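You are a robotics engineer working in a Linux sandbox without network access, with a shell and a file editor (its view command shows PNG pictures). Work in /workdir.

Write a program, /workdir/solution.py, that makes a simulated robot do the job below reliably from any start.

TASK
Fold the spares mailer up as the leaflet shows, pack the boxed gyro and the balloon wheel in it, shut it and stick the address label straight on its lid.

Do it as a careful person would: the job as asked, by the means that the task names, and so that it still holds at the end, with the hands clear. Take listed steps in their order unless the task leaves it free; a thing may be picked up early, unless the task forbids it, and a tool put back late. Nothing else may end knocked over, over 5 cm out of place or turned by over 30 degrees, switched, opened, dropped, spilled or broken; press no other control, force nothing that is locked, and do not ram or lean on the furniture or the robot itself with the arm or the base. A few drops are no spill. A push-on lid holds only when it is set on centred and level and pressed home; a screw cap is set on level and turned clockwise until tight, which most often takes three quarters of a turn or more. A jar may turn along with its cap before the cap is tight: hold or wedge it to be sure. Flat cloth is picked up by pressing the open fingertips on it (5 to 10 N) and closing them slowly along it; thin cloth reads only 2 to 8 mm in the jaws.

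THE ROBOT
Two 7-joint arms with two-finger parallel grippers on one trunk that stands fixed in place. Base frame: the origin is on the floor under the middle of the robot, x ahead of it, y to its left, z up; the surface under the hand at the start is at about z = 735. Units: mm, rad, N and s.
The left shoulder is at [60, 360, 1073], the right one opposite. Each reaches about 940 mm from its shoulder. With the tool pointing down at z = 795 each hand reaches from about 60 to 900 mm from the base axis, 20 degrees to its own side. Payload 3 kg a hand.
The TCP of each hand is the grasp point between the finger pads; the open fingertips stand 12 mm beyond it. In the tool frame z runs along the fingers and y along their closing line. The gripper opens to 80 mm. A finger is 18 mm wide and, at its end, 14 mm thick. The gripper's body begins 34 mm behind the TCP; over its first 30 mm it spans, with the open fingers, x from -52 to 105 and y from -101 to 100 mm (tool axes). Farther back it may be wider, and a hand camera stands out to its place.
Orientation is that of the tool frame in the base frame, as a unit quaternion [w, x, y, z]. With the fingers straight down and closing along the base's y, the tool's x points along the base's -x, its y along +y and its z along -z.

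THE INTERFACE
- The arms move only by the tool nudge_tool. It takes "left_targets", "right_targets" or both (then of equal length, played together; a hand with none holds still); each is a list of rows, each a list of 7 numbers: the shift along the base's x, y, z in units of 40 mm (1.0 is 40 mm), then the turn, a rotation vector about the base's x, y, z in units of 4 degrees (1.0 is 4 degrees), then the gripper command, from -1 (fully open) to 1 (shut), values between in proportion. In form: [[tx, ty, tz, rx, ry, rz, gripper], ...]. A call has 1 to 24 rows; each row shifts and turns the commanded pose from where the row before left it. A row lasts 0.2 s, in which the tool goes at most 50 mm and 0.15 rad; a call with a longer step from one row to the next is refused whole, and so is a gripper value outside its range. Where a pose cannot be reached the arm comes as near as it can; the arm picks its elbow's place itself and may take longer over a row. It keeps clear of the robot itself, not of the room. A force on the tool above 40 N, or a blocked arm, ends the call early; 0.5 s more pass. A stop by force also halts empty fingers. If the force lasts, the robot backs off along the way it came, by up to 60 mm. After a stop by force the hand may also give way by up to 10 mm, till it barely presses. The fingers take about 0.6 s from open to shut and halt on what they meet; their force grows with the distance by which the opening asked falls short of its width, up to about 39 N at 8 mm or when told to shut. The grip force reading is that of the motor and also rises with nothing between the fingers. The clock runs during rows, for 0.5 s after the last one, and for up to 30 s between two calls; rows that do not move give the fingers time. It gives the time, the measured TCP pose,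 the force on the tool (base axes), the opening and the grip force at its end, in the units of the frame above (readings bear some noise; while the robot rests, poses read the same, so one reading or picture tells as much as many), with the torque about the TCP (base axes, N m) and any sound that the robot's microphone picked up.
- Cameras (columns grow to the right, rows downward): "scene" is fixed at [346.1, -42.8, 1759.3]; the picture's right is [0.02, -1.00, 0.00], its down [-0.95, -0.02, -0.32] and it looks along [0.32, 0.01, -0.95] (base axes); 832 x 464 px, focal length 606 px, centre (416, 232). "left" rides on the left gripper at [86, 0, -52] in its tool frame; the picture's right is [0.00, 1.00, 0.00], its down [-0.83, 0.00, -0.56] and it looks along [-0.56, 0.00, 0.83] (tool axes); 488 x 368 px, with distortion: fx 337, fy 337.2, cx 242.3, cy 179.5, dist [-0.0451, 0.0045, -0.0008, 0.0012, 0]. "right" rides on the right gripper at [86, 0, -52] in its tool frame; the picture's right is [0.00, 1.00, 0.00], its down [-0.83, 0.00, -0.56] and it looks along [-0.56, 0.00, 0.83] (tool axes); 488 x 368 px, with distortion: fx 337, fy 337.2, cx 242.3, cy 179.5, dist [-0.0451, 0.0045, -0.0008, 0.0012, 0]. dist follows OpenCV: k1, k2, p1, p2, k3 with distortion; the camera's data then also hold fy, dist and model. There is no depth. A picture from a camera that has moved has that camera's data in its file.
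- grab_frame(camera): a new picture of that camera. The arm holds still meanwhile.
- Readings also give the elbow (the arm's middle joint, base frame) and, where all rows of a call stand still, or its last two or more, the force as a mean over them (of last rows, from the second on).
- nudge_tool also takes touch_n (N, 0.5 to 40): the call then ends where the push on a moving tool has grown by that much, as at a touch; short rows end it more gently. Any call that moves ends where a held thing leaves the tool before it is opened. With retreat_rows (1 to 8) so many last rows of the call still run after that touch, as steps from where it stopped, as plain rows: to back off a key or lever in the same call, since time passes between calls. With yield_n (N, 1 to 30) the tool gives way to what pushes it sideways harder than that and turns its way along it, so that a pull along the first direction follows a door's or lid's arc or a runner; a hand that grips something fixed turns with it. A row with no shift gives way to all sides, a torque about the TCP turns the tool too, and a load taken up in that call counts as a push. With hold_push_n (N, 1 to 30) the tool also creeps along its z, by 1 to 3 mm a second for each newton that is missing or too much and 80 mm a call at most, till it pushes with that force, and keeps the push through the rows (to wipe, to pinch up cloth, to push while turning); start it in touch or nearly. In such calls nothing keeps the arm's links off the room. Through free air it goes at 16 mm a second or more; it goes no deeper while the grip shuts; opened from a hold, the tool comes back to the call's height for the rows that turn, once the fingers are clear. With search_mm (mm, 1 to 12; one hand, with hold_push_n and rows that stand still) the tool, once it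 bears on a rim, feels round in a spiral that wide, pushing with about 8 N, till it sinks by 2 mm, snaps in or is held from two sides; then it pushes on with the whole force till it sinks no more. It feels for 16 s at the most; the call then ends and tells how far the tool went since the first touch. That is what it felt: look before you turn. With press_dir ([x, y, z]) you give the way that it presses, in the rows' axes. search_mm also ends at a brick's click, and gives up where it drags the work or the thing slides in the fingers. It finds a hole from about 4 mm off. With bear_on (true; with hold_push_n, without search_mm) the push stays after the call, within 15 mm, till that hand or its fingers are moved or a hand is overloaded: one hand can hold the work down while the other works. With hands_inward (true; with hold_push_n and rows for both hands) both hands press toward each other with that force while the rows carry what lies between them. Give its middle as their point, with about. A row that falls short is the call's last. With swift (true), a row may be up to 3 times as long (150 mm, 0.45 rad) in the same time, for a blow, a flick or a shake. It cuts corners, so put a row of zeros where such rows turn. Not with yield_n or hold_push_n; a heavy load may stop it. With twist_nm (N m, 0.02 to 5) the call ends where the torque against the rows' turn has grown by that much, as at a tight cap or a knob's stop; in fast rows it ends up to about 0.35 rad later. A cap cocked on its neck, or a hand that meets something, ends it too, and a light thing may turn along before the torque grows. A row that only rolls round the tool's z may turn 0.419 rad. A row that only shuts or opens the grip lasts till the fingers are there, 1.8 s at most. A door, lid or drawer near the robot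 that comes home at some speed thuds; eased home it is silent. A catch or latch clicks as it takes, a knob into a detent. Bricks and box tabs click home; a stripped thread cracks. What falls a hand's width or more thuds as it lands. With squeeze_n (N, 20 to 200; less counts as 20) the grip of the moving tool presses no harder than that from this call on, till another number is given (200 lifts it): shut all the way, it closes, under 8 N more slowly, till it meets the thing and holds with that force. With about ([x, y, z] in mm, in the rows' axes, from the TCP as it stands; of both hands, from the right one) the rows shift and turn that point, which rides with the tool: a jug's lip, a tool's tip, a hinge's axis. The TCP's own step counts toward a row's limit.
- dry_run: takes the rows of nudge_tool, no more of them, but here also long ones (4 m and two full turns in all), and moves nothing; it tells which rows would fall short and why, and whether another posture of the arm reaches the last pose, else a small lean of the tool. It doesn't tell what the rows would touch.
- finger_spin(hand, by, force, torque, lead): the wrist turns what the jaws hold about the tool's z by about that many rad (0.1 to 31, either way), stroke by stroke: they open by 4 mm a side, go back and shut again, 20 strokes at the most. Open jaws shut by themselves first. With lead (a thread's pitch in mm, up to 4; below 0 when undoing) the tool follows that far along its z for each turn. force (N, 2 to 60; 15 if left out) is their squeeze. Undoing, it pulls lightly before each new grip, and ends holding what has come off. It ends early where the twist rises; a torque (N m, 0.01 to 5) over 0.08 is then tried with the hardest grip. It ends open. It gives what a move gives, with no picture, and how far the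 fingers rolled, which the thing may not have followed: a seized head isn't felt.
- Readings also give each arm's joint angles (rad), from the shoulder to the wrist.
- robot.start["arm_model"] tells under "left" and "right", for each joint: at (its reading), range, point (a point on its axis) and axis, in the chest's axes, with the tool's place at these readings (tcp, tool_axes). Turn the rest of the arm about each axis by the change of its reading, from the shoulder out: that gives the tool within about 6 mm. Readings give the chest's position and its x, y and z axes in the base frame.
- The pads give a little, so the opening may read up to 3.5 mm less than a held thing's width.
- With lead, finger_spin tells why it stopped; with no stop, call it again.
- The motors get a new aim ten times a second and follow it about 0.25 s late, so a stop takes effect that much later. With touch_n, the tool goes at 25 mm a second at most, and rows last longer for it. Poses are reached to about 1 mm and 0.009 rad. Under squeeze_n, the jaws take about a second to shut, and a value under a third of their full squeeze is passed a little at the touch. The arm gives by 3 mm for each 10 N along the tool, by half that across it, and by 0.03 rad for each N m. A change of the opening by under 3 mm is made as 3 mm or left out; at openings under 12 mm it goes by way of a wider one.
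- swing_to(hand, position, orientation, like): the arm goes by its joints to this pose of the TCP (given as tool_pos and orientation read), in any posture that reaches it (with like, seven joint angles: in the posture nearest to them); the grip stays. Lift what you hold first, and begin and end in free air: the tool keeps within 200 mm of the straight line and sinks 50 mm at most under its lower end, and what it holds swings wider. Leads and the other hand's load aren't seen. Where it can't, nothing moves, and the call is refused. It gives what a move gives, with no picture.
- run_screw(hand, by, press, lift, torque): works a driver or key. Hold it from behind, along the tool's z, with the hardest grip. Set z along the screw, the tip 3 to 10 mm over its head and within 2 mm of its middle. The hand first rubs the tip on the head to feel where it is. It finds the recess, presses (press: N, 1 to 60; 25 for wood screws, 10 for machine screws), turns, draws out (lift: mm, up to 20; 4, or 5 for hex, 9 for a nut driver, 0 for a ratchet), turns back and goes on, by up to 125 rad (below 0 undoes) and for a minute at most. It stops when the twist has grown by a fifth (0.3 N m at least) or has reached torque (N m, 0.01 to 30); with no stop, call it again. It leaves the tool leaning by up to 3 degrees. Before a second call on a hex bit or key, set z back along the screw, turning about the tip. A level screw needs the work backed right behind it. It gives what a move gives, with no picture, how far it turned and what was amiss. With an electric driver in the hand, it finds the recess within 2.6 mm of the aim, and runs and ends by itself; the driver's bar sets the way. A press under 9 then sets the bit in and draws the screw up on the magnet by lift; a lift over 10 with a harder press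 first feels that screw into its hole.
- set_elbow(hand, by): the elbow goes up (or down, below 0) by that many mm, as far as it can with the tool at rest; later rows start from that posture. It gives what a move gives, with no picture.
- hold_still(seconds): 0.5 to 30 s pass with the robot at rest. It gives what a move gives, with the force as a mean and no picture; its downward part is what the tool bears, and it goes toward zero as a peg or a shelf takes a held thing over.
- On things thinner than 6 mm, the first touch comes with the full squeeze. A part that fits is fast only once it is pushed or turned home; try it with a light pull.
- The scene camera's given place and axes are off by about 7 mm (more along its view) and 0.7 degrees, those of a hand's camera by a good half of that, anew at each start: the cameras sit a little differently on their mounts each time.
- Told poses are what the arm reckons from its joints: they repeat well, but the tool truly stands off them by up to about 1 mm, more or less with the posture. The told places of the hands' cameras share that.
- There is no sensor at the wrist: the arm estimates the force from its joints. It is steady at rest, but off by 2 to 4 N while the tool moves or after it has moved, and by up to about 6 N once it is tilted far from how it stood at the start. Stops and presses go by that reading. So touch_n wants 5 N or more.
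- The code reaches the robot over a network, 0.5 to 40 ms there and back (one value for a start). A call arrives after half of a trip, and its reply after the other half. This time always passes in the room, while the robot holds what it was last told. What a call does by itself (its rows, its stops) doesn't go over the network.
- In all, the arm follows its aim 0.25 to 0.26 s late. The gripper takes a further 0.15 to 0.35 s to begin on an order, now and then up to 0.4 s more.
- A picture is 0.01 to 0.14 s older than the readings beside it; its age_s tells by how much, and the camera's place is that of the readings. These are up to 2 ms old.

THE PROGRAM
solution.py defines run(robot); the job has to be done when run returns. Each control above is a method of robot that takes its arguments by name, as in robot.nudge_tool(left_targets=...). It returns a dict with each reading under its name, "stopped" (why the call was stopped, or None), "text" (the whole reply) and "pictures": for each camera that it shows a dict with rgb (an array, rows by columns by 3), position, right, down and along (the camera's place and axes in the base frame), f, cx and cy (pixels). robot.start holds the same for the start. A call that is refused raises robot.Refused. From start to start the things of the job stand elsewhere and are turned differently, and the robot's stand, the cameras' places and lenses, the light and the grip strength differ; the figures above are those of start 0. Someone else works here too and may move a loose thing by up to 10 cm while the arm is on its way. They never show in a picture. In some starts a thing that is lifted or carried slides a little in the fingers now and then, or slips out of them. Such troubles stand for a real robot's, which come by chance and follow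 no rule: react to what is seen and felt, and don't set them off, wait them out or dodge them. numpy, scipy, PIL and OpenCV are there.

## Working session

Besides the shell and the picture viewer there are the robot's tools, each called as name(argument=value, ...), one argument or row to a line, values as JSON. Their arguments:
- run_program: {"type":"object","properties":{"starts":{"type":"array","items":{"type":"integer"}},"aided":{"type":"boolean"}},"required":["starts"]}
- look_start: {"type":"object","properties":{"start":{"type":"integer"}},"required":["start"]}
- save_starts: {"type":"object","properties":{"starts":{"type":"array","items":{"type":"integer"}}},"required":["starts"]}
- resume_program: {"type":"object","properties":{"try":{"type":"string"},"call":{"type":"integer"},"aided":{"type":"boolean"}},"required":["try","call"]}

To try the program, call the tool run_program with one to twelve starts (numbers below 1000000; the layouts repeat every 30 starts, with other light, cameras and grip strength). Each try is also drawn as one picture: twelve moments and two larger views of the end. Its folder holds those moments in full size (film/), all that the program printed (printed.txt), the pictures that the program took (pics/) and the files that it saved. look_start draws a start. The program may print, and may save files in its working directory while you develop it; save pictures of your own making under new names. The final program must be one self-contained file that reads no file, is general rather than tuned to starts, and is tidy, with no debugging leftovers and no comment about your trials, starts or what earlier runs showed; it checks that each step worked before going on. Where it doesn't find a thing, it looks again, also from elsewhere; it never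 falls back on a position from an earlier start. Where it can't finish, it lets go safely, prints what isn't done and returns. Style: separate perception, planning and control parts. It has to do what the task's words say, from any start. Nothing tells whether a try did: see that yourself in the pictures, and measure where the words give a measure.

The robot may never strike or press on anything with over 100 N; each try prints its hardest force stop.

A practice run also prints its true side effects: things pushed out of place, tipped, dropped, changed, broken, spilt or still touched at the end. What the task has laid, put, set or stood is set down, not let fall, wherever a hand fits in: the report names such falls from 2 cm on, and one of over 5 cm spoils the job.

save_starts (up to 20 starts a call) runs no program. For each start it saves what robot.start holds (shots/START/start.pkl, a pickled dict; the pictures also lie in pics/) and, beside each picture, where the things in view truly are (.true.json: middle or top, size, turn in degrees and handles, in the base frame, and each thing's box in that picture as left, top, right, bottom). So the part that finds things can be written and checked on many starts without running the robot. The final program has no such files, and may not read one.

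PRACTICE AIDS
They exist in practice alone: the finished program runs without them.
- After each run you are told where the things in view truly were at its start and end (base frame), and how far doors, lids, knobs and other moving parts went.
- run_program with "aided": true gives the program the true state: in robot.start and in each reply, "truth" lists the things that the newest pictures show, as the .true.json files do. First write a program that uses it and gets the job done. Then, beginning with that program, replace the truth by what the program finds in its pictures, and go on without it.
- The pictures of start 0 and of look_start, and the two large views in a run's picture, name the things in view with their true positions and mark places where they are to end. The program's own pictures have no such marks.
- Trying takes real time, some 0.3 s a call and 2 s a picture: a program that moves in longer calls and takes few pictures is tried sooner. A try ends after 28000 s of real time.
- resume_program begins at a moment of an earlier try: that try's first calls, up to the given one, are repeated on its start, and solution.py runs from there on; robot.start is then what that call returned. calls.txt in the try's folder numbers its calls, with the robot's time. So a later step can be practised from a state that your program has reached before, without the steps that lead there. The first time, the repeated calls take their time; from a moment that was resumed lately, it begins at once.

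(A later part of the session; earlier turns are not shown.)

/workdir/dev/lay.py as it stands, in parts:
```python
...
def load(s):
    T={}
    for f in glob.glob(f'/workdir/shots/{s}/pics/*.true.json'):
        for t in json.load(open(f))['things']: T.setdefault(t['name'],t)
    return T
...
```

run_program(
  starts=[3,19,22,1],
  aided=true,
)

```text
start 3: the program ran to its end; ended at 445 s after 237 calls; force stops 0; side effects: none; picture: runs/065_start3/film.png
truly, at the start (base frame, mm): spares mailer middle [567.0, -144.0, 748.0], turned -91.0 degrees; boxed gyro middle [694.0, 160.0, 755.0], turned -83.0 degrees; spares mailer inside top [571.0, -144.0, 750.0], turned -91.0 degrees; balloon wheel middle [554.0, 188.0, 755.0], turned -4.0 degrees; address label middle [648.0, -490.0, 822.0], turned -91.0 degrees; spares mailer right front ear middle [481.0, -263.0, 748.0], turned to -0.0 degrees (shut 90.0, open 0.0); spares mailer right outer wall middle [565.0, -271.0, 748.0], turned to 0.0 degrees (shut 90.0, open 0.0); spares mailer right wall top middle [565.0, -304.0, 748.0], turned to -0.0 degrees (shut 90.0, open 0.0); spares mailer front wall middle [481.0, -143.0, 748.0], turned to 0.0 degrees (shut 90.0, open 0.0); spares mailer right inner wall middle [564.0, -335.0, 748.0], turned to -0.0 degrees (shut 90.0, open 0.0); spares mailer left inner wall middle [569.0, 48.0, 748.0], turned to -0.0 degrees (shut 90.0, open 0.0); spares mailer left wall top middle [569.0, 16.0, 748.0], turned to -0.0 degrees (shut 90.0, open 0.0); spares mailer right back ear middle [649.0, -265.0, 748.0], turned to 0.0 degrees (shut 90.0, open 0.0); spares mailer left front ear middle [484.0, -23.0, 748.0], turned to -0.0 degrees (shut 90.0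, open 0.0); spares mailer left outer wall middle [568.0, -16.0, 748.0], turned to 0.0 degrees (shut 90.0, open 0.0); spares mailer back wall middle [652.0, -145.0, 748.0], turned to -0.0 degrees (shut 90.0, open 0.0)
truly, at the end (base frame, mm): spares mailer middle [632.0, -223.0, 836.0], turned -90.0 degrees; boxed gyro middle [694.0, 159.0, 755.0], turned -83.0 degrees; spares mailer inside top [637.0, -223.0, 837.0], turned -90.0 degrees; balloon wheel middle [554.0, 188.0, 755.0], turned -4.0 degrees; address label middle [648.0, -490.0, 822.0], turned -91.0 degrees; spares mailer left lid wing middle [716.0, -112.0, 938.0], turned to 1.0 degrees (shut 90.0, open 0.0); spares mailer right wall top middle [636.0, -317.0, 896.0], turned to 90.8 degrees (shut 90.0, open 0.0); spares mailer left wall top middle [636.0, -126.0, 892.0], turned to 81.1 degrees (shut 90.0, open 0.0); spares mailer right front ear middle [603.0, -317.0, 867.0], turned to 89.5 degrees (shut 90.0, open 0.0); spares mailer right inner wall middle [634.0, -313.0, 867.0], turned to 88.5 degrees (shut 90.0, open 0.0); spares mailer right outer wall middle [634.0, -321.0, 867.0], turned to 89.5 degrees (shut 90.0, open 0.0); spares mailer right lid wing middle [717.0, -328.0, 943.0], turned to 0.0 degrees (shut 90.0, open 0.0); spares mailer left outer wall middle [634.0, -124.0, 863.0], turned to 89.6 degrees (shut 90.0, open 0.0); spares mailer front wall middle [578.0, -222.0, 868.0], turned to 90.1 degrees (shut 90.0, open 0.0); spares mailer left inner wall middle [634.0, -131.0, 864.0], turned to 98.1 degrees (shut 90.0, open 0.0); spares mailer left back ear middle [665.0, -127.0, 859.0], turned to 89.5 degrees (shut 90.0, open 0.0)
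truly, parts that move: spares mailer right front ear turns from 90 (shut) to 0 (open) degrees: -0 at the start, -0 to 164 on the way, 89.5 at the end; spares mailer right outer wall turns from 90 (shut) to 0 (open) degrees: 0 at the start, -0.3 to 90.5 on the way, 89.5 at the end; spares mailer right wall top turns from 90 (shut) to 0 (open) degrees: -0 at the start, -0.1 to 98.8 on the way, 90.8 at the end; spares mailer front wall turns from 90 (shut) to 0 (open) degrees: 0 at the start, 0 to 92 on the way, 90.1 at the end; spares mailer right inner wall turns from 90 (shut) to 0 (open) degrees: -0 at the start, -0 to 110.2 on the way, 88.5 at the end; spares mailer left inner wall turns from 90 (shut) to 0 (open) degrees: -0 at the start, -0 to 130.3 on the way, 98.1 at the end; spares mailer left wall top turns from 90 (shut) to 0 (open) degrees: -0 at the start, -0 to 82.4 on the way, 81.1 at the end; spares mailer right back ear turns from 90 (shut) to 0 (open) degrees: 0 at the start, -32.3 to 159.9 on the way, 89.5 at the end
Stopped while locking the left wall: the left wall does not lock.
Not done: locking the left wall, letting go of the tray, packing the gyro, packing the wheel, creasing the wings, shutting the lid, peeling the label, sticking the label on

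start 19: the program ran to its end; ended at 457 s after 238 calls; force stops 0; side effects: none; picture: runs/065_start19/film.png
truly, at the start (base frame, mm): spares mailer middle [565.0, 96.0, 748.0], turned -90.0 degrees; boxed gyro middle [705.0, 483.0, 755.0], turned 29.0 degrees; spares mailer inside top [569.0, 96.0, 750.0], turned -90.0 degrees; balloon wheel middle [533.0, 445.0, 755.0], turned 42.0 degrees; address label middle [650.0, -250.0, 822.0], turned -90.0 degrees; spares mailer right inner wall middle [564.0, -96.0, 748.0], turned to -0.0 degrees (shut 90.0, open 0.0); spares mailer right wall top middle [564.0, -64.0, 748.0], turned to -0.0 degrees (shut 90.0, open 0.0); spares mailer right outer wall middle [565.0, -32.0, 748.0], turned to 0.0 degrees (shut 90.0, open 0.0); spares mailer right front ear middle [480.0, -24.0, 748.0], turned to -0.0 degrees (shut 90.0, open 0.0); spares mailer right back ear middle [649.0, -24.0, 748.0], turned to 0.0 degrees (shut 90.0, open 0.0); label feeder middle [688.0, -250.0, 784.0], turned -90.0 degrees; spares mailer right lid wing middle [735.0, -13.0, 748.0], turned to 0.0 degrees (shut 90.0, open 0.0); spares mailer left inner wall middle [566.0, 287.0, 748.0], turned to -0.0 degrees (shut 90.0, open 0.0); spares mailer front wall middle [480.0, 96.0, 748.0], turned to 0.0 degrees (shut 90.0, open 0.0); spares mailer back wall middle [651.0, 95.0, 748.0], turned to -0.0 degrees (shut 90.0, open 0.0); black project board middle [648.0, 95.0, 741.0], turned -90.0 degrees
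truly, at the end (base frame, mm): spares mailer middle [674.0, 19.0, 748.0], turned -90.0 degrees; boxed gyro middle [705.0, 483.0, 755.0], turned 29.0 degrees; spares mailer inside top [678.0, 19.0, 750.0], turned -90.0 degrees; balloon wheel middle [533.0, 445.0, 755.0], turned 42.0 degrees; address label middle [650.0, -250.0, 822.0], turned -90.0 degrees; spares mailer left lid wing middle [753.0, 127.0, 858.0], turned to 1.0 degrees (shut 90.0, open 0.0); spares mailer tuck flap middle [786.0, 19.0, 930.0], turned to -1.0 degrees (shut 90.0, open 0.0); spares mailer right lid wing middle [753.0, -89.0, 857.0], turned to 0.0 degrees (shut 90.0, open 0.0); spares mailer right wall top middle [674.0, -76.0, 807.0], turned to 89.9 degrees (shut 90.0, open 0.0); spares mailer left wall top middle [674.0, 114.0, 807.0], turned to 85.4 degrees (shut 90.0, open 0.0); spares mailer lid middle [753.0, 19.0, 857.0], turned to -24.4 degrees (shut 90.0, open 0.0); spares mailer right inner wall middle [674.0, -72.0, 778.0], turned to 89.4 degrees (shut 90.0, open 0.0); spares mailer right outer wall middle [674.0, -79.0, 778.0], turned to 89.5 degrees (shut 90.0, open 0.0); spares mailer left outer wall middle [674.0, 118.0, 778.0], turned to 89.5 degrees (shut 90.0, open 0.0); spares mailer left inner wall middle [674.0, 111.0, 779.0], turned to 93.9 degrees (shut 90.0, open 0.0); spares mailer left back ear middle [705.0, 114.0, 776.0], turned to 89.5 degrees (shut 90.0, open 0.0)
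truly, parts that move: spares mailer right inner wall turns from 90 (shut) to 0 (open) degrees: -0 at the start, -0 to 111.3 on the way, 89.4 at the end; spares mailer right wall top turns from 90 (shut) to 0 (open) degrees: -0 at the start, -0 to 98 on the way, 89.9 at the end; spares mailer right outer wall turns from 90 (shut) to 0 (open) degrees: 0 at the start, 0 to 90.5 on the way, 89.5 at the end; spares mailer right front ear turns from 90 (shut) to 0 (open) degrees: -0 at the start, -0 to 156.1 on the way, 89.5 at the end; spares mailer right back ear turns from 90 (shut) to 0 (open) degrees: 0 at the start, -34.2 to 163 on the way, 89.5 at the end; spares mailer right lid wing turns from 90 (shut) to 0 (open) degrees: 0 at the start, 0 to 0 on the way, 0 at the end; spares mailer left inner wall turns from 90 (shut) to 0 (open) degrees: -0 at the start, -0 to 135.5 on the way, 93.9 at the end; spares mailer front wall turns from 90 (shut) to 0 (open) degrees: 0 at the start, 0 to 91.8 on the way, 90.5 at the end
Stopped while locking the left wall: the left wall does not lock.
Not done: locking the left wall, letting go of the tray, packing the gyro, packing the wheel, creasing the wings, shutting the lid, peeling the label, sticking the label on

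start 22: the program ran to its end; ended at 590 s after 345 calls; force stops 2, the hardest at 40 N; side effects: pc label is still touched; picture: runs/065_start22/film.png
truly, at the start (base frame, mm): spares mailer middle [576.0, -51.0, 748.0], turned -94.0 degrees; boxed gyro middle [706.0, 244.0, 755.0], turned -164.0 degrees; spares mailer inside top [580.0, -51.0, 750.0], turned -94.0 degrees; balloon wheel middle [593.0, 257.0, 755.0], turned -117.0 degrees; address label middle [652.0, -355.0, 822.0], turned -89.0 degrees; spares mailer left inner wall middle [589.0, 141.0, 748.0], turned to -0.0 degrees (shut 90.0, open 0.0); spares mailer left wall top middle [587.0, 109.0, 748.0], turned to -0.0 degrees (shut 90.0, open 0.0); label feeder middle [690.0, -354.0, 784.0], turned -89.0 degrees; spares mailer left outer wall middle [584.0, 77.0, 748.0], turned to 0.0 degrees (shut 90.0, open 0.0); spares mailer right inner wall middle [563.0, -242.0, 748.0], turned to -0.0 degrees (shut 90.0, open 0.0); spares mailer right back ear middle [652.0, -176.0, 748.0], turned to 0.0 degrees (shut 90.0, open 0.0); spares mailer right wall top middle [565.0, -210.0, 748.0], turned to -0.0 degrees (shut 90.0, open 0.0); spares mailer left back ear middle [668.0, 63.0, 748.0], turned to 0.0 degrees (shut 90.0, open 0.0); spares mailer right outer wall middle [567.0, -178.0, 748.0], turned to 0.0 degrees (shut 90.0, open 0.0); spares mailer left front ear middle [500.0, 75.0, 748.0], turned to -0.0 degrees (shut 90.0, open 0.0); spares mailer right lid wing middle [738.0, -170.0, 748.0], turned to 0.0 degrees (shut 90.0, open 0.0)
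truly, at the end (base frame, mm): spares mailer middle [523.0, -8.0, 748.0], turned -84.0 degrees; balloon wheel middle [520.0, 27.0, 758.0], turned -110.0 degrees; address label middle [637.0, -355.0, 959.0], turned -89.0 degrees; spares mailer lid middle [536.0, -7.0, 842.0], turned to 49.5 degrees (shut 90.0, open 0.0); spares mailer left lid wing middle [514.0, 73.0, 826.0], turned to 103.2 degrees (shut 90.0, open 0.0); spares mailer tuck flap middle [470.0, -14.0, 868.0], turned to 59.7 degrees (shut 90.0, open 0.0); spares mailer left wall top middle [513.0, 86.0, 807.0], turned to 88.4 degrees (shut 90.0, open 0.0); label feeder middle [690.0, -354.0, 784.0], turned -89.0 degrees; spares mailer back wall middle [579.0, -3.0, 778.0], turned to 90.8 degrees (shut 90.0, open 0.0); spares mailer left outer wall middle [513.0, 90.0, 778.0], turned to 89.5 degrees (shut 90.0, open 0.0); spares mailer right wall top middle [532.0, -103.0, 807.0], turned to 87.2 degrees (shut 90.0, open 0.0); black project board middle [645.0, -10.0, 741.0], turned -89.0 degrees; spares mailer front wall middle [467.0, -14.0, 777.0], turned to 90.7 degrees (shut 90.0, open 0.0); spares mailer right outer wall middle [533.0, -106.0, 778.0], turned to 89.5 degrees (shut 90.0, open 0.0); mailer leaflet middle [975.0, -20.0, 868.0], turned -90.0 degrees
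truly, parts that move: spares mailer left inner wall turns from 90 (shut) to 0 (open) degrees: -0 at the start, -0 to 111 on the way, 90.9 at the end; spares mailer left wall top turns from 90 (shut) to 0 (open) degrees: -0 at the start, -0.1 to 98.1 on the way, 88.4 at the end; spares mailer left outer wall turns from 90 (shut) to 0 (open) degrees: 0 at the start, -0.1 to 90.5 on the way, 89.5 at the end; spares mailer right inner wall turns from 90 (shut) to 0 (open) degrees: -0 at the start, -0 to 136 on the way, 92.1 at the end; spares mailer right back ear turns from 90 (shut) to 0 (open) degrees: 0 at the start, -31.8 to 158.9 on the way, 89.5 at the end; spares mailer right wall top turns from 90 (shut) to 0 (open) degrees: -0 at the start, -0 to 89.8 on the way, 87.2 at the end; spares mailer left back ear turns from 90 (shut) to 0 (open) degrees: 0 at the start, -58.5 to 158.8 on the way, 89.5 at the end; spares mailer right outer wall turns from 90 (shut) to 0 (open) degrees: 0 at the start, 0 to 90.6 on the way, 89.5 at the end
Stopped while peeling the label: stopped in row 1 (right hand): the force on the tool passed its limit at 40 N (the readings are from after the stop).
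Not done: peeling the label, sticking the label on

start 1: the program ran to its end; ended at 77 s after 50 calls; force stops 0; side effects: none; picture: runs/065_start1/film.png
truly, at the start (base frame, mm): spares mailer middle [572.0, -71.0, 748.0], turned -77.0 degrees; boxed gyro middle [718.0, 227.0, 755.0], turned 85.0 degrees; spares mailer inside top [576.0, -71.0, 750.0], turned -77.0 degrees; balloon wheel middle [540.0, 221.0, 755.0], turned 95.0 degrees; address label middle [649.0, -402.0, 822.0], turned -91.0 degrees; spares mailer left inner wall middle [530.0, 115.0, 748.0], turned to -0.0 degrees (shut 90.0, open 0.0); spares mailer left back ear middle [627.0, 64.0, 748.0], turned to 0.0 degrees (shut 90.0, open 0.0); spares mailer left wall top middle [537.0, 84.0, 748.0], turned to -0.0 degrees (shut 90.0, open 0.0); spares mailer left lid wing middle [714.0, 72.0, 748.0], turned to 0.0 degrees (shut 90.0, open 0.0); label feeder middle [687.0, -403.0, 784.0], turned -91.0 degrees; spares mailer left outer wall middle [544.0, 53.0, 748.0], turned to 0.0 degrees (shut 90.0, open 0.0); spares mailer right inner wall middle [614.0, -258.0, 748.0], turned to -0.0 degrees (shut 90.0, open 0.0); spares mailer right wall top middle [607.0, -227.0, 748.0], turned to -0.0 degrees (shut 90.0, open 0.0); spares mailer right front ear middle [516.0, -207.0, 748.0], turned to -0.0 degrees (shut 90.0, open 0.0); spares mailer right outer wall middle [600.0, -196.0, 748.0], turned to 0.0 degrees (shut 90.0, open 0.0); spares mailer left front ear middle [463.0, 27.0, 748.0], turned to -0.0 degrees (shut 90.0, open 0.0)
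truly, at the end (base frame, mm): spares mailer middle [547.0, -81.0, 748.0], turned -80.0 degrees; boxed gyro middle [718.0, 227.0, 755.0], turned 85.0 degrees; spares mailer inside top [551.0, -80.0, 750.0], turned -80.0 degrees; balloon wheel middle [540.0, 221.0, 755.0], turned 95.0 degrees; address label middle [649.0, -402.0, 822.0], turned -91.0 degrees; spares mailer tuck flap middle [743.0, -45.0, 879.0], turned to 0.0 degrees (shut 90.0, open 0.0); spares mailer left lid wing middle [666.0, 51.0, 825.0], turned to 0.5 degrees (shut 90.0, open 0.0); spares mailer lid middle [685.0, -56.0, 825.0], turned to 0.5 degrees (shut 90.0, open 0.0); spares mailer right front ear middle [486.0, -213.0, 749.0], turned to -0.0 degrees (shut 90.0, open 0.0); spares mailer right outer wall middle [570.0, -206.0, 748.0], turned to 0.0 degrees (shut 90.0, open 0.0); spares mailer left back ear middle [602.0, 51.0, 767.0], turned to 0.1 degrees (shut 90.0, open 0.0); spares mailer front wall middle [463.0, -96.0, 749.0], turned to 1.0 degrees (shut 90.0, open 0.0); spares mailer right wall top middle [576.0, -238.0, 749.0], turned to -0.0 degrees (shut 90.0, open 0.0); spares mailer right inner wall middle [581.0, -269.0, 749.0], turned to 0.0 degrees (shut 90.0, open 0.0); spares mailer right back ear middle [644.0, -185.0, 767.0], turned to 0.0 degrees (shut 90.0, open 0.0); spares mailer right lid wing middle [705.0, -162.0, 825.0], turned to 0.1 degrees (shut 90.0, open 0.0)
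truly, parts that move: spares mailer left inner wall turns from 90 (shut) to 0 (open) degrees: -0 at the start, -0 to -0 on the way, 0 at the end; spares mailer left back ear turns from 90 (shut) to 0 (open) degrees: 0 at the start, 0 to 0.1 on the way, 0.1 at the end; spares mailer left wall top turns from 90 (shut) to 0 (open) degrees: -0 at the start, -0 to -0 on the way, 0 at the end; spares mailer left lid wing turns from 90 (shut) to 0 (open) degrees: 0 at the start, 0 to 0.5 on the way, 0.5 at the end; spares mailer left outer wall turns from 90 (shut) to 0 (open) degrees: 0 at the start, 0 to 0.1 on the way, 0.1 at the end; spares mailer right inner wall turns from 90 (shut) to 0 (open) degrees: -0 at the start, -0 to -0 on the way, 0 at the end; spares mailer right wall top turns from 90 (shut) to 0 (open) degrees: -0 at the start, -0 to -0 on the way, -0 at the end; spares mailer right front ear turns from 90 (shut) to 0 (open) degrees: -0 at the start, -0 to -0 on the way, -0 at the end
Stopped while raising the back wall: the mailer is not where or how it should be.
Not done: raising the back wall, creasing the back wall, raising the front wall, taking it in the left hand, folding the right ears, locking the right wall, taking it in the right hand, folding the left ears, locking the left wall, letting go of the tray, packing the gyro, packing the wheel, creasing the wings, shutting the lid, peeling the label, sticking the label on
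```

```bash
cd /workdir; cat > dev/lg.sh <<'E'
#!/bin/bash
# lg.sh RUN from-pattern [n lines]
grep -A${3:-60} -m1 "$2" /workdir/runs/$1/log.txt | grep -v "^[0-9]* t[0-9]* [a-z_]*:[0-9]* w [-0-9,]* y[-0-9]* t[0-9]*   |" | sed 's/gyro\[[^]]*\]//; s/wheel\[[^]]*\]//; s/  */ /g; s/lock_side_wall/lsw/; s/the commanded po.*//' | cut -c1-${4:-170}
E
chmod +x dev/lg.sh; dev/lg.sh 065_start3 "== locking the left" 70; echo; dev/lg.sh 065_start19 "== locking the left" 70
```

```text
== locking the left wall after call 172
173 t326 lsw:2 l 644,-221,748 y-1 t0 | l[1,-1,-1] w80 s20 r[-1,-2,14] w2 
174 t328 lsw:3 l 644,-221,748 y-1 t0 | l[1,0,0] w0 s15 r[-2,-1,15] w2 
175 t331 lsw:3 l 644,-221,748 y-1 t0 | l[-1,4,4] w0 s15 r[-1,-1,14] w2 
176 t335 lsw:3 l 644,-222,748 y-1 t0 Li=42 Lo=12 Lt=23 | l[1,2,-1] w0 s30 r[-2,-3,14] w2 
177 t337 lsw:3 l 644,-222,748 y-1 t0 Li=28 Lo=60 Lt=15 | l[1,0,0] w0 s29 r[-2,-2,14] w2 
178 t340 lsw:3 l 644,-222,748 y-1 t0 Lo=72 | l[0,1,0] w80 s28 r[-1,-2,14] w2 
179 t342 lsw:7 l 644,-222,748 y-1 t0 Li=59 Lo=90 Lt=37 | l[0,2,1] w56 s29 r[-1,-2,14] w2 
180 t344 lsw:7 l 645,-222,748 y-1 t0 LFe=93 Li=115 Lo=89 | l[2,1,2] w30 s20 r[-1,-1,14] w2 
181 t345 lsw:7 l 644,-222,748 y-1 t0 LBe=90 LFe=90 Li=130 Lo=90 Lt=32 | l[0,-2,-1] w20 s17 r[-1,-3,14] w2 
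182 t347 lsw:7 l 645,-221,749 y-1 t0 Li=124 Lt=54 | l[0,1,0] w8 s17 r[0,-1,14] w2 
183 t348 lsw:8 l 645,-221,748 y-1 t0 Lt=43 | l[1,-1,0] w26 s16 r[0,-1,14] w2 
184 t350 lsw:8 l 645,-221,748 y-1 t0 Li=110 Lt=56 | l[-4,0,12] w26 s16 r[1,0,13] w2 
185 t352 lsw:8 l 645,-221,748 y-1 t0 Li=112 Lt=66 | l[-2,3,11] w10 s16 r[0,0,13] w2 
186 t353 lsw:8 l 645,-221,748 y-1 t0 Li=109 Lt=69 | l[-6,6,19] w11 s16 r[1,-1,12] w2 
187 t355 lsw:8 l 645,-221,748 y-1 t0 Lt=58 | l[0,-2,1] w26 s16 r[0,-1,14] w2 
188 t356 lsw:8 l 645,-221,748 y-1 t0 Li=107 Lo=88 Lt=50 | l[1,-3,-1] w36 s22 r[-2,-4,16] w2 
189 t361 lsw:8 l 645,-220,748 y-1 t0 Li=109 Lo=90 Lt=72 | l[-1,-7,6] w37 s13 r[0,-1,13] w2 
190 t363 lsw:8 l 643,-215,748 y0 t0 | l[-2,-16,4] w38 s10 r[2,9,12] w2 
191 t366 lsw:8 l 643,-215,748 y0 t0 Li=99 Lt=81 | l[-4,-5,18] w36 s15 r[3,9,11] w2 
192 t368 lsw:9 l 644,-218,749 y0 t0 | l[2,-1,-1] w60 s14 r[1,4,13] w2 
193 t369 lsw:11 l 644,-219,749 y-1 t0 | l[1,-2,-1] w80 s17 r[1,3,12] w2 
196 t372 lsw:15 l 644,-219,749 y-1 t0 | l[0,0,0] w80 s23 r[1,2,14] w2 
197 t375 lsw:7 l 644,-219,749 y-1 t0 | l[0,-1,0] w55 s23 r[2,3,13] w2 
198 t377 lsw:7 l 644,-220,749 y-1 t0 | l[-1,-2,-1] w32 s13 r[0,0,14] w2 
199 t379 lsw:7 l 644,-221,749 y-1 t0 Li=100 Lt=79 | l[-1,-2,-1] w22 s10 r[-1,-1,14] w2 
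200 t380 lsw:7 l 645,-221,749 y-1 t0 | l[0,-4,-1] w9 s10 r[-1,-2,14] w2 
201 t381 lsw:8 l 645,-221,749 y-1 t0 | l[-1,0,0] w26 s10 r[0,0,14] w2 
202 t383 lsw:8 l 645,-221,748 y-1 t0 | l[-4,1,8] w26 s10 r[0,-2,14] w2 
203 t385 lsw:8 l 645,-221,748 y-1 t0 | l[-5,1,8] w10 s10 r[1,-2,13] w2 
204 t386 lsw:8 l 645,-221,748 y-1 t0 | l[-5,1,15] w10 s10 r[1,-2,13] w2 
205 t388 lsw:8 l 645,-221,748 y-1 t0 | l[1,-1,2] w26 s10 r[0,-2,14] w2 
206 t388 lsw:8 l 645,-221,748 y-1 t0 | l[1,-1,0] w36 s16 r[-1,-5,14] w2 
207 t394 lsw:8 l 644,-220,748 y-1 t0 | l[1,-9,5] w37 s7 r[0,-1,14] w2 
208 t396 lsw:8 l 643,-214,748 y0 t0 | l[-2,-18,1] w38 s3 r[1,10,11] w2 
209 t398 lsw:8 l 643,-214,748 y0 t0 | l[-6,-2,14] w36 s8 r[2,9,11] w2 
210 t400 lsw:9 l 644,-218,749 y0 t0 | l[1,0,-2] w60 s9 r[0,3,12] w2 
211 t401 lsw:11 l 644,-218,749 y0 t0 | l[1,-1,0] w80 s10 r[0,1,13] w2 
214 t404 lsw:15 l 644,-219,749 y-1 t0 | l[1,1,-2] w80 s17 r[1,3,12] w2 
215 t407 lsw:7 l 644,-219,749 y-1 t0 | l[-1,1,-1] w55 s18 r[0,3,13] w2 
216 t410 lsw:7 l 644,-220,749 y-1 t0 | l[0,1,-1] w32 s8 r[0,2,13] w2 
217 t411 lsw:7 l 644,-220,749 y-1 t0 | l[1,0,0] w22 s4 r[0,1,12] w2 
218 t412 lsw:7 l 645,-220,748 y-1 t0 | l[-2,-2,2] w9 s4 r[0,1,12] w2 
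219 t412 lsw:8 r 645,-220,748 y-1 t0 | l[-1,-3,1] w9 r[-1,0,16] w2 s66 
220 t414 lsw:8 l 644,-220,748 y-1 t0 | l[0,0,0] w26 s4 r[-1,0,16] w2 
221 t416 lsw:8 l 644,-220,748 y-1 t0 | l[-4,1,9] w26 s4 r[0,0,15] w2 
222 t417 lsw:8 l 644,-220,748 y-1 t0 | l[-3,-2,9] w10 s4 r[0,0,15] w2 
223 t418 lsw:8 l 644,-220,748 y-1 t0 Lt=81 | l[-7,2,17] w10 s4 r[0,0,14] w2 
224 t421 lsw:8 l 644,-220,748 y-1 t0 | l[0,-1,0] w26 s4 r[-1,0,15] w2 
225 t422 lsw:8 l 645,-220,748 y-1 t0 | l[-1,0,0] w36 s11 r[-1,-3,15] w2 
226 t427 lsw:8 l 644,-219,748 y0 t0 | l[0,-10,3] w37 s2 r[1,2,14] w2 
227 t429 lsw:8 l 643,-214,748 y0 t0 | l[-2,-19,0] w38 s-2 r[2,11,14] w2 
228 t432 lsw:8 l 643,-214,748 y0 t0 Li=98 | l[-5,-2,15] w36 s4 r[2,10,13] w2 
229 t433 lsw:9 l 644,-217,749 y0 t0 | l[0,0,-1] w60 s4 r[0,5,14] w2 
230 t434 lsw:11 l 644,-218,749 y0 t0 | l[1,-2,-1] w80 s7 r[0,3,14] w2 
233 t437 lsw:15 l 644,-218,749 y-1 t0 | l[2,1,0] w80 s13 r[1,4,15] w2 
234 t438 give_up:4 l 644,-218,749 y-1 t0 | l[2,1,0] w80 s13 r[-1,3,16] w2 
235 t440 give_up:5 l 644,-218,749 y-1 t0 | l[0,-1,-1] w80 s9 r[1,3,14] w2 
236 t442 give_up:4 r 635,-219,749 y-1 t0 | l[0,-1,-1] w80 r[0,0,-2] w22 s66 
237 t445 give_up:5 r 632,-223,851 y0 t4 | l[0,0,-1] w80 r[0,0,-1] w22 s66 
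END {'B': 89.8, 'F': 90.4, 'lid': -22.9, 'LBe': 89.8, 'RBe': 89.7, 'Ro': 90.4, 'RFe': 89.6, 'Ri': 88.0, 'Rt': 91.3, 'LFe': 89.8, 'Li': 98.0, 'Lo': 90.1, 'Lt': 81.3} [([26

== locking the left wall after call 173
174 t332 lsw:2 l 684,17,748 y0 t0 | l[1,0,-1] w80 s21 r[-2,-1,14] w3 
175 t334 lsw:3 l 684,17,748 y0 t0 | l[0,0,-1] w0 s18 r[-3,-1,14] w3 
176 t337 lsw:3 l 684,17,748 y0 t0 | l[0,3,1] w0 s18 r[-2,-2,14] w3 
177 t341 lsw:3 l 685,16,748 y-1 t0 Li=46 Lo=12 Lt=18 | l[0,3,-4] w0 s34 r[1,-3,12] w3 
178 t344 lsw:3 l 685,16,748 y-1 t0 Li=31 Lo=61 Lt=11 | l[1,1,-3] w0 s33 r[1,-2,14] w3 
179 t346 lsw:3 l 685,16,748 y-1 t0 Lo=74 | l[-1,2,-3] w80 s33 r[0,-3,13] w3 
180 t349 lsw:7 l 685,16,748 y-1 t0 Li=75 Lo=90 Lt=23 | l[1,1,0] w55 s33 r[0,-3,13] w3 
181 t351 lsw:7 l 685,16,748 y-1 t0 LBe=90 LFe=90 Li=129 Lo=89 Lt=19 | l[0,-3,-1] w32 s22 r[-2,-4,14] w3 
182 t352 lsw:7 l 684,18,749 y0 t0 Li=136 Lo=90 Lt=23 | l[-1,-5,-1] w22 s19 r[0,-1,12] w3 
183 t353 lsw:7 l 684,18,749 y0 t0 Li=126 Lt=51 | l[1,-2,-1] w9 s19 r[1,-1,12] w3 
184 t354 lsw:8 r 684,18,749 y0 t0 Li=124 Lt=56 | l[1,0,-1] w9 r[1,-1,15] w3 s69 
185 t356 lsw:8 l 684,18,748 y0 t0 Lt=43 | l[1,-2,-2] w26 s19 r[1,-1,14] w3 
186 t357 lsw:8 l 684,18,748 y0 t0 Li=103 Lt=64 | l[-4,-2,12] w26 s19 r[1,0,14] w3 
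187 t358 lsw:8 l 684,18,748 y0 t0 Li=110 Lt=69 | l[-4,0,11] w10 s19 r[1,-1,14] w3 
188 t360 lsw:8 l 684,18,748 y0 t0 | l[-7,1,21] w10 s19 r[2,-1,13] w3 
189 t362 lsw:8 l 684,18,748 y0 t0 Lt=58 | l[1,-1,1] w27 s19 r[0,-2,15] w3 
190 t363 lsw:8 l 684,18,748 y0 t0 Lo=89 Lt=50 | l[-1,-1,-1] w36 s26 r[-3,-3,16] w3 
191 t369 lsw:8 l 684,18,748 y0 t0 Li=106 Lt=74 | l[0,-7,9] w37 s15 r[-1,-1,15] w3 
192 t371 lsw:8 l 683,22,748 y1 t0 | l[-2,-18,6] w37 s11 r[2,8,13] w2 
193 t373 lsw:8 l 683,22,748 y1 t0 Li=98 Lt=81 | l[-4,-5,19] w36 s18 r[3,8,13] w2 
194 t375 lsw:9 l 683,20,749 y0 t0 | l[-1,0,-1] w60 s17 r[-1,6,14] w2 
195 t377 lsw:11 l 683,20,749 y0 t0 | l[0,0,-1] w80 s18 r[-2,5,14] w2 
198 t381 lsw:15 l 684,20,749 y0 t0 | l[2,0,-2] w80 s26 r[-1,5,16] w2 
199 t384 lsw:7 l 684,19,749 y0 t0 | l[2,-1,-3] w55 s27 r[-1,4,16] w2 
200 t386 lsw:7 l 684,18,749 y0 t0 Lt=80 | l[1,-1,-2] w31 s16 r[-3,2,16] w2 
201 t388 lsw:7 l 684,18,749 y0 t0 Li=100 label[650, -250, 822, 0, 0] | l[-1,0,-2] w22 s12 r[-1,2,16] w2 
202 t389 lsw:7 l 685,18,748 y0 t0 | l[1,-3,0] w9 s12 r[-1,1,14] w2 
203 t390 lsw:8 l 685,18,748 y0 t0 label[650, -249, 822, 0, 0] | l[-1,-1,-1] w26 s12 r[-2,0,15] w2 
204 t392 lsw:8 l 685,18,748 y0 t0 Lo=90 | l[-3,1,6] w26 s12 r[-1,0,14] w2 
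205 t393 lsw:8 l 685,18,748 y0 t0 | l[-4,-1,7] w11 s12 r[-1,1,14] w2 
206 t394 lsw:8 l 685,18,748 y0 t0 Li=95 Lt=86 label[650, -250, 822, 0, 0] | l[-8,2,16] w10 s12 r[0,1,14] w2 
207 t396 lsw:8 l 685,18,748 y0 t0 | l[0,0,-1] w26 s12 r[-1,0,14] w2 
208 t397 lsw:8 l 685,18,749 y0 t0 | l[1,-1,-2] w36 s20 r[-2,0,15] w2 
209 t403 lsw:8 l 685,18,748 y0 t0 label[650, -249, 822, 0, 0] | l[2,-10,4] w37 s8 r[-1,0,15] w2 
210 t405 lsw:8 l 683,23,748 y0 t0 | l[-3,-16,3] w38 s4 r[2,9,12] w2 
211 t407 lsw:8 l 683,23,748 y0 t0 | l[-5,-2,18] w36 s10 r[2,9,12] w2 
212 t409 lsw:9 l 684,20,749 y0 t0 label[650, -250, 822, 0, 0] | l[0,-1,-2] w60 s10 r[-1,4,15] w2 
213 t411 lsw:11 l 684,20,749 y0 t0 | l[1,-1,-1] w80 s11 r[-1,3,15] w2 
216 t415 lsw:15 l 684,20,749 y0 t0 | l[1,0,-2] w80 s19 r[-1,4,15] w2 
217 t418 lsw:7 l 684,20,749 y0 t0 | l[2,1,-2] w55 s20 r[-1,4,14] w2 
218 t420 lsw:7 l 684,18,749 y0 t0 Lt=83 | l[-1,-1,-2] w32 s9 r[-1,0,16] w2 
219 t422 lsw:7 l 684,18,749 y0 t0 | l[2,0,-1] w22 s5 r[-2,-2,15] w2 
220 t423 lsw:7 l 684,18,749 y0 t0 Li=96 | l[1,-3,0] w9 s5 r[-1,-1,15] w2 
221 t424 lsw:8 l 684,18,748 y0 t0 | l[0,-1,-1] w26 s5 r[-1,-1,16] w2 
222 t426 lsw:8 l 684,18,748 y0 t0 | l[-5,-1,10] w26 s5 r[0,-1,15] w2 
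223 t427 lsw:8 l 684,18,748 y0 t0 | l[-4,-2,10] w11 s5 r[0,-1,15] w2 
224 t429 lsw:8 l 684,18,748 y0 t0 Li=94 Lt=87 | l[-7,-1,17] w11 s5 r[0,0,14] w2 
225 t431 lsw:8 l 684,18,748 y0 t0 | l[1,0,-1] w26 s5 r[-1,-1,16] w2 
226 t432 lsw:8 l 684,18,749 y0 t0 | l[1,0,-2] w36 s13 r[-1,1,15] w2 
227 t438 lsw:8 l 684,19,748 y0 t0 | l[1,-10,4] w37 s1 r[0,2,14] w2 
228 t440 lsw:8 l 683,23,748 y0 t0 | l[-4,-18,3] w38 s-3 r[3,10,13] w2 
229 t442 lsw:8 l 683,23,748 y0 t0 | l[-6,-3,17] w36 s4 r[3,10,12] w2 
230 t444 lsw:9 l 684,21,749 y0 t0 | l[-1,-1,0] w60 s4 r[0,5,15] w2 
231 t446 lsw:11 l 684,20,749 y0 t0 | l[0,0,0] w80 s6 r[-1,3,15] w2 
234 t449 lsw:15 l 684,20,748 y0 t0 | l[1,0,-3] w80 s12 r[-1,3,16] w2 
235 t450 give_up:4 l 684,20,749 y0 t0 | l[1,0,-3] w80 s12 r[0,4,15] w2 
236 t452 give_up:5 l 684,20,749 y0 t0 | l[1,-1,-2] w80 s7 r[0,3,15] w2 
237 t454 give_up:4 r 674,20,749 y0 t0 | l[1,0,-3] w80 r[-1,-1,0] w22 s68 
238 t457 give_up:5 r 674,19,748 y0 t0 | l[1,0,-2] w80 r[-1,-1,-1] w22 s66 
END {'B': 90.3, 'F': 90.3, 'lid': -24.1, 'LBe': 89.9, 'RBe': 89.5, 'RFe': 89.5, 'Ri': 89.0, 'Ro': 88.7, 'Rt': 90.6, 'LFe': 89.8, 'Li': 93.9, 'Lo': 90.4, 'Lt': 86.6} [([24
```

```bash
cd /workdir && cat > dev/t27.py <<'E'
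# palm heights in wall presses
import pickle,sys,re,numpy as np
from scipy.spatial.transform import Rotation
for r in sys.argv[1:]:
    D=pickle.load(open(f'/workdir/runs/{r}/dev.pkl','rb')); L={}; A={}
    for l in open(f'/workdir/runs/{r}/log.txt'):
        m=re.match(r'(\d+) t',l)
        if m: A.update({k:int(v) for k,v in re.findall(r'(\w+)=(-?\d+) ',l.split('|')[0])}); L[int(m.group(1))]=dict(A)
    print(r)
    for c in D['calls']:
        if not c['where'].startswith('lock_side') or c['name']!='nudge_tool': continue
        for h in ('left','right'):
            F=c[h+'_wrist_force']
            if h+'_targets' in c['args'] and c[h+'_gripper_width']>6 and F[2]>7:
                w,x,y,z=c[h+'_orientation']; Q=Rotation.from_quat([x,y,z,w]).as_matrix(); p=np.array(c[h+'_tool_pos'])+Q@(0,0,-34); a=L[c['n']]; k=h[0].upper()
                print('  %d %s z=%.1f F=%s M=%s w=%.0f tilt=%s t=%s i=%s'%(c['n'],h[0],p[2]-748.5,np.round(F).astype(int),np.round(c[h+'_moment'],1),c[h+'_gripper_width'],np.round(np.degrees(Q[:2,2]),1),a.get(k+'t'),a.get(k+'i')))
E
python3 dev/t27.py 064_start0 065_start3 065_start19 065_start22 | grep -v "tilt=.*1[0-9]\.[0-9]\]"; dev/lg.sh 065_start22 "== locking the right" 24;
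```

```text
064_start0
  178 l z=60.1 F=[-5  0 12] M=[-0.  -0.3 -0. ] w=26 tilt=[0.6 0. ] t=80 i=88
  179 l z=61.1 F=[-4 -1 11] M=[-0.1 -0.2 -0. ] w=14 tilt=[ 0.6 -0.5] t=72 i=102
  180 l z=61.1 F=[-8  1 21] M=[ 0.   0.3 -0.2] w=14 tilt=[ 0.6 -0.3] t=72 i=102
  183 l z=62.4 F=[-1 -9  7] M=[-0.2 -0.1 -0. ] w=37 tilt=[0.1 6.5] t=72 i=104
  185 l z=59.2 F=[-6 -4 17] M=[-0.  -0.2 -0. ] w=36 tilt=[0.7 0.8] t=89 i=91
065_start3
  124 r z=60.5 F=[-2  0 15] M=[ 0.3 -0.1  0.1] w=26 tilt=[0.5 0.2] t=80 i=90
  125 r z=61.2 F=[ 0  1 17] M=[0.4 0.1 0. ] w=14 tilt=[0.3 0.5] t=71 i=103
  126 r z=61.1 F=[-2  0 28] M=[ 0.3 -0.   0.1] w=13 tilt=[0.5 0.3] t=71 i=103
  129 r z=62.5 F=[ 0 12 14] M=[ 0.6  0.  -0. ] w=37 tilt=[ 0.3 -6. ] t=71 i=107
  131 r z=59.1 F=[-4  6 24] M=[-0.   0.   0.2] w=36 tilt=[ 0.5 -0.9] t=91 i=88
  184 l z=62.7 F=[-4  0 12] M=[ 0.1 -0.2 -0.2] w=26 tilt=[ 0.5 -0. ] t=56 i=110
  185 l z=62.0 F=[-2  3 11] M=[ 0.2 -0.  -0.2] w=10 tilt=[0.5 0.2] t=66 i=112
  186 l z=61.7 F=[-6  6 19] M=[ 0.3 -0.  -0.2] w=11 tilt=[0.6 0.5] t=69 i=109
  191 l z=60.2 F=[-4 -5 18] M=[ 0.2 -0.1  0. ] w=36 tilt=[0.6 0.8] t=81 i=99
  202 l z=60.5 F=[-4  1  8] M=[-0.  -0.4  0. ] w=26 tilt=[0.5 0.2] t=79 i=100
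  203 l z=60.4 F=[-5  1  8] M=[-0.1 -0.5  0. ] w=10 tilt=[ 0.5 -0.1] t=79 i=100
  204 l z=60.2 F=[-5  1 15] M=[-0.1 -0.4  0. ] w=10 tilt=[ 0.6 -0.3] t=79 i=100
  209 l z=60.3 F=[-6 -2 14] M=[ 0.1 -0.3 -0.1] w=36 tilt=[0.5 0.7] t=79 i=100
  221 l z=60.6 F=[-4  1  9] M=[ 0.  -0.2 -0.1] w=26 tilt=[0.5 0.1] t=79 i=100
  222 l z=60.6 F=[-3 -2  9] M=[ 0.1 -0.2  0. ] w=10 tilt=[0.3 0.2] t=79 i=100
  223 l z=60.2 F=[-7  2 17] M=[ 0.  -0.3 -0. ] w=10 tilt=[ 0.6 -0. ] t=81 i=100
  228 l z=60.2 F=[-5 -2 15] M=[ 0.1 -0.3  0. ] w=36 tilt=[0.5 0.9] t=81 i=98
065_start19
  124 r z=60.5 F=[-1 -2 16] M=[-0.  -0.2 -0. ] w=26 tilt=[0.3 0.2] t=78 i=91
  125 r z=61.2 F=[-3 -4 18] M=[ 0.1  0.3 -0. ] w=12 tilt=[0.5 0.1] t=70 i=106
  126 r z=61.2 F=[-6 -7 30] M=[ 0.   0.3 -0.1] w=12 tilt=[0.5 0. ] t=70 i=106
  131 r z=59.1 F=[-5  3 21] M=[ 0.1 -0.2 -0. ] w=36 tilt=[ 0.5 -0.7] t=91 i=89
  186 l z=62.3 F=[-4 -2 12] M=[-0.  -0.2 -0. ] w=26 tilt=[ 0.6 -0.2] t=64 i=103
  187 l z=62.0 F=[-4  0 11] M=[ 0.1  0.  -0.1] w=10 tilt=[ 0.5 -0. ] t=69 i=110
  188 l z=61.9 F=[-7  1 21] M=[ 0.1 -0.1 -0.1] w=10 tilt=[ 0.8 -0.1] t=69 i=110
  191 l z=62.5 F=[ 0 -7  9] M=[-0.5 -0.1  0.1] w=37 tilt=[0.7 6.4] t=74 i=106
  193 l z=60.7 F=[-4 -5 19] M=[-0.2  0.1 -0. ] w=36 tilt=[0.9 0.8] t=81 i=98
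  206 l z=60.1 F=[-8  2 16] M=[-0.3 -0.2  0.1] w=10 tilt=[ 0.6 -0.3] t=86 i=95
  211 l z=60.2 F=[-5 -2 18] M=[-0.3  0.  -0.1] w=36 tilt=[0.7 0.8] t=86 i=95
  222 l z=60.4 F=[-5 -1 10] M=[-0.1 -0.2 -0. ] w=26 tilt=[ 0.6 -0.2] t=83 i=96
  223 l z=60.2 F=[-4 -2 10] M=[-0.2 -0.   0. ] w=11 tilt=[ 0.5 -0.3] t=83 i=96
  224 l z=59.8 F=[-7 -1 17] M=[-0.3 -0.1  0.1] w=11 tilt=[ 0.6 -0.3] t=87 i=94
  229 l z=60.1 F=[-6 -3 17] M=[-0.2 -0.3  0. ] w=36 tilt=[0.7 0.6] t=87 i=94
065_start22
  132 r z=61.2 F=[-1  2 14] M=[-0.1 -0.2  0.1] w=26 tilt=[0.3 0. ] t=74 i=92
  133 r z=61.7 F=[-4 -4 16] M=[ 0.2 -0.3  0.1] w=11 tilt=[0.3 0. ] t=70 i=109
  138 r z=62.8 F=[ 1 11 10] M=[ 0.  -0.1 -0. ] w=37 tilt=[ 0.5 -6.6] t=70 i=109
  140 r z=59.5 F=[-3  6 25] M=[-0.  -0.1  0.1] w=36 tilt=[ 0.5 -0.6] t=90 i=91
  196 l z=60.5 F=[-3  0 10] M=[-0.  0. -0.] w=26 tilt=[ 0.5 -0.1] t=77 i=92
  197 l z=61.1 F=[-6  1 11] M=[-0.2 -0.  -0.2] w=12 tilt=[ 0.5 -0.2] t=70 i=106
  198 l z=61.1 F=[-12   4  22] M=[ 0.   0.  -0.2] w=12 tilt=[0.5 0.2] t=70 i=106
  203 l z=59.0 F=[-6 -3 16] M=[ 0.1 -0.2 -0.1] w=36 tilt=[0.6 0.9] t=90 i=90
== locking the right wall after call 120
121 t218 lsw:3 r 528,-15,749 y1 t0 | l[-2,1,15] w3 r[0,1,0] w0 s57 
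122 t221 lsw:3 r 528,-15,749 y1 t0 | l[-1,0,14] w3 r[-1,-5,3] w0 s57 
123 t225 lsw:3 r 528,-13,749 y1 t0 Ri=48 Ro=12 Rt=15 | l[0,2,12] w3 r[2,-3,-1] w0 s69 
124 t227 lsw:3 r 529,-13,749 y1 t0 Ri=33 Ro=61 Rt=9 | l[0,2,13] w3 r[-1,-1,-2] w0 s69 
125 t230 lsw:3 r 529,-13,749 y1 t0 Ro=74 | l[0,1,13] w3 r[0,-1,-1] w80 s70 
126 t233 lsw:7 r 528,-14,749 y1 t0 Ri=82 Ro=90 Rt=16 | l[-2,3,15] w3 r[0,-2,2] w55 s70 
127 t234 lsw:7 r 529,-13,748 y1 t0 RBe=90 RFe=90 Ri=136 Rt=13 | l[-1,3,13] w3 r[-1,2,0] w32 s62 
128 t236 lsw:7 r 529,-15,749 y1 t0 Rt=22 | l[0,-1,13] w3 r[-2,4,-2] w22 s58 
129 t238 lsw:7 r 529,-15,749 y1 t0 Ri=124 Rt=54 | l[0,-1,13] w3 r[-1,1,0] w9 s58 
130 t238 lsw:8 l 529,-15,749 y1 t0 Ri=123 Rt=57 | l[-2,0,16] w3 s16 r[0,-1,0] w9 
131 t240 lsw:8 r 529,-15,749 y1 t0 Rt=42 | l[0,-2,13] w3 r[0,2,1] w26 s58 
132 t241 lsw:8 r 529,-15,748 y1 t0 Ri=92 Ro=89 Rt=74 | l[-1,0,15] w3 r[-1,2,14] w26 s58 
133 t242 lsw:8 r 529,-15,748 y1 t0 Ri=109 Rt=70 | l[-1,-1,15] w3 r[-4,-4,16] w11 s58 
134 t243 lsw:8 r 529,-15,749 y1 t0 Rt=73 | l[-1,0,-1] w3 r[1,1,0] w9 s58 STOP stopped in row 2 (right hand): the force on the tool passed its limit at 40 N (the readings 
135 t245 lsw:8 l 529,-15,749 y1 t0 | l[-4,0,20] w3 s16 r[1,0,0] w9 
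136 t246 lsw:8 l 529,-15,749 y1 t0 | l[-4,-1,17] w3 s16 r[0,0,0] w9 
137 t247 lsw:8 r 529,-15,749 y1 t0 Ri=105 Rt=53 | l[-3,0,16] w3 r[0,2,0] w36 s64 
138 t252 lsw:8 r 529,-16,748 y1 t0 Ri=109 Rt=70 | l[-2,-3,14] w3 r[1,11,10] w37 s55 
139 t254 lsw:8 r 528,-20,748 y0 t0 Ri=106 Rt=74 | l[0,-11,12] w3 r[0,20,5] w38 s52 
140 t257 lsw:8 r 528,-20,748 y0 t0 Ri=91 Rt=90 | l[0,-10,12] w3 r[-3,6,25] w36 s57 
141 t258 lsw:9 r 529,-18,749 y0 t0 | l[-2,-5,14] w3 r[0,2,-2] w60 s57 
142 t260 lsw:11 r 529,-17,749 y0 t0 | l[-2,-4,14] w3 r[2,1,-1] w80 s62 
 FIT mailer [144] err [ 1.2 -0.8 0.3] sup 0.95 n75 x=530.2(0.2) y=-17.8(0.3) yaw=0.3(0.2) right outer=88.5(0.9)
```

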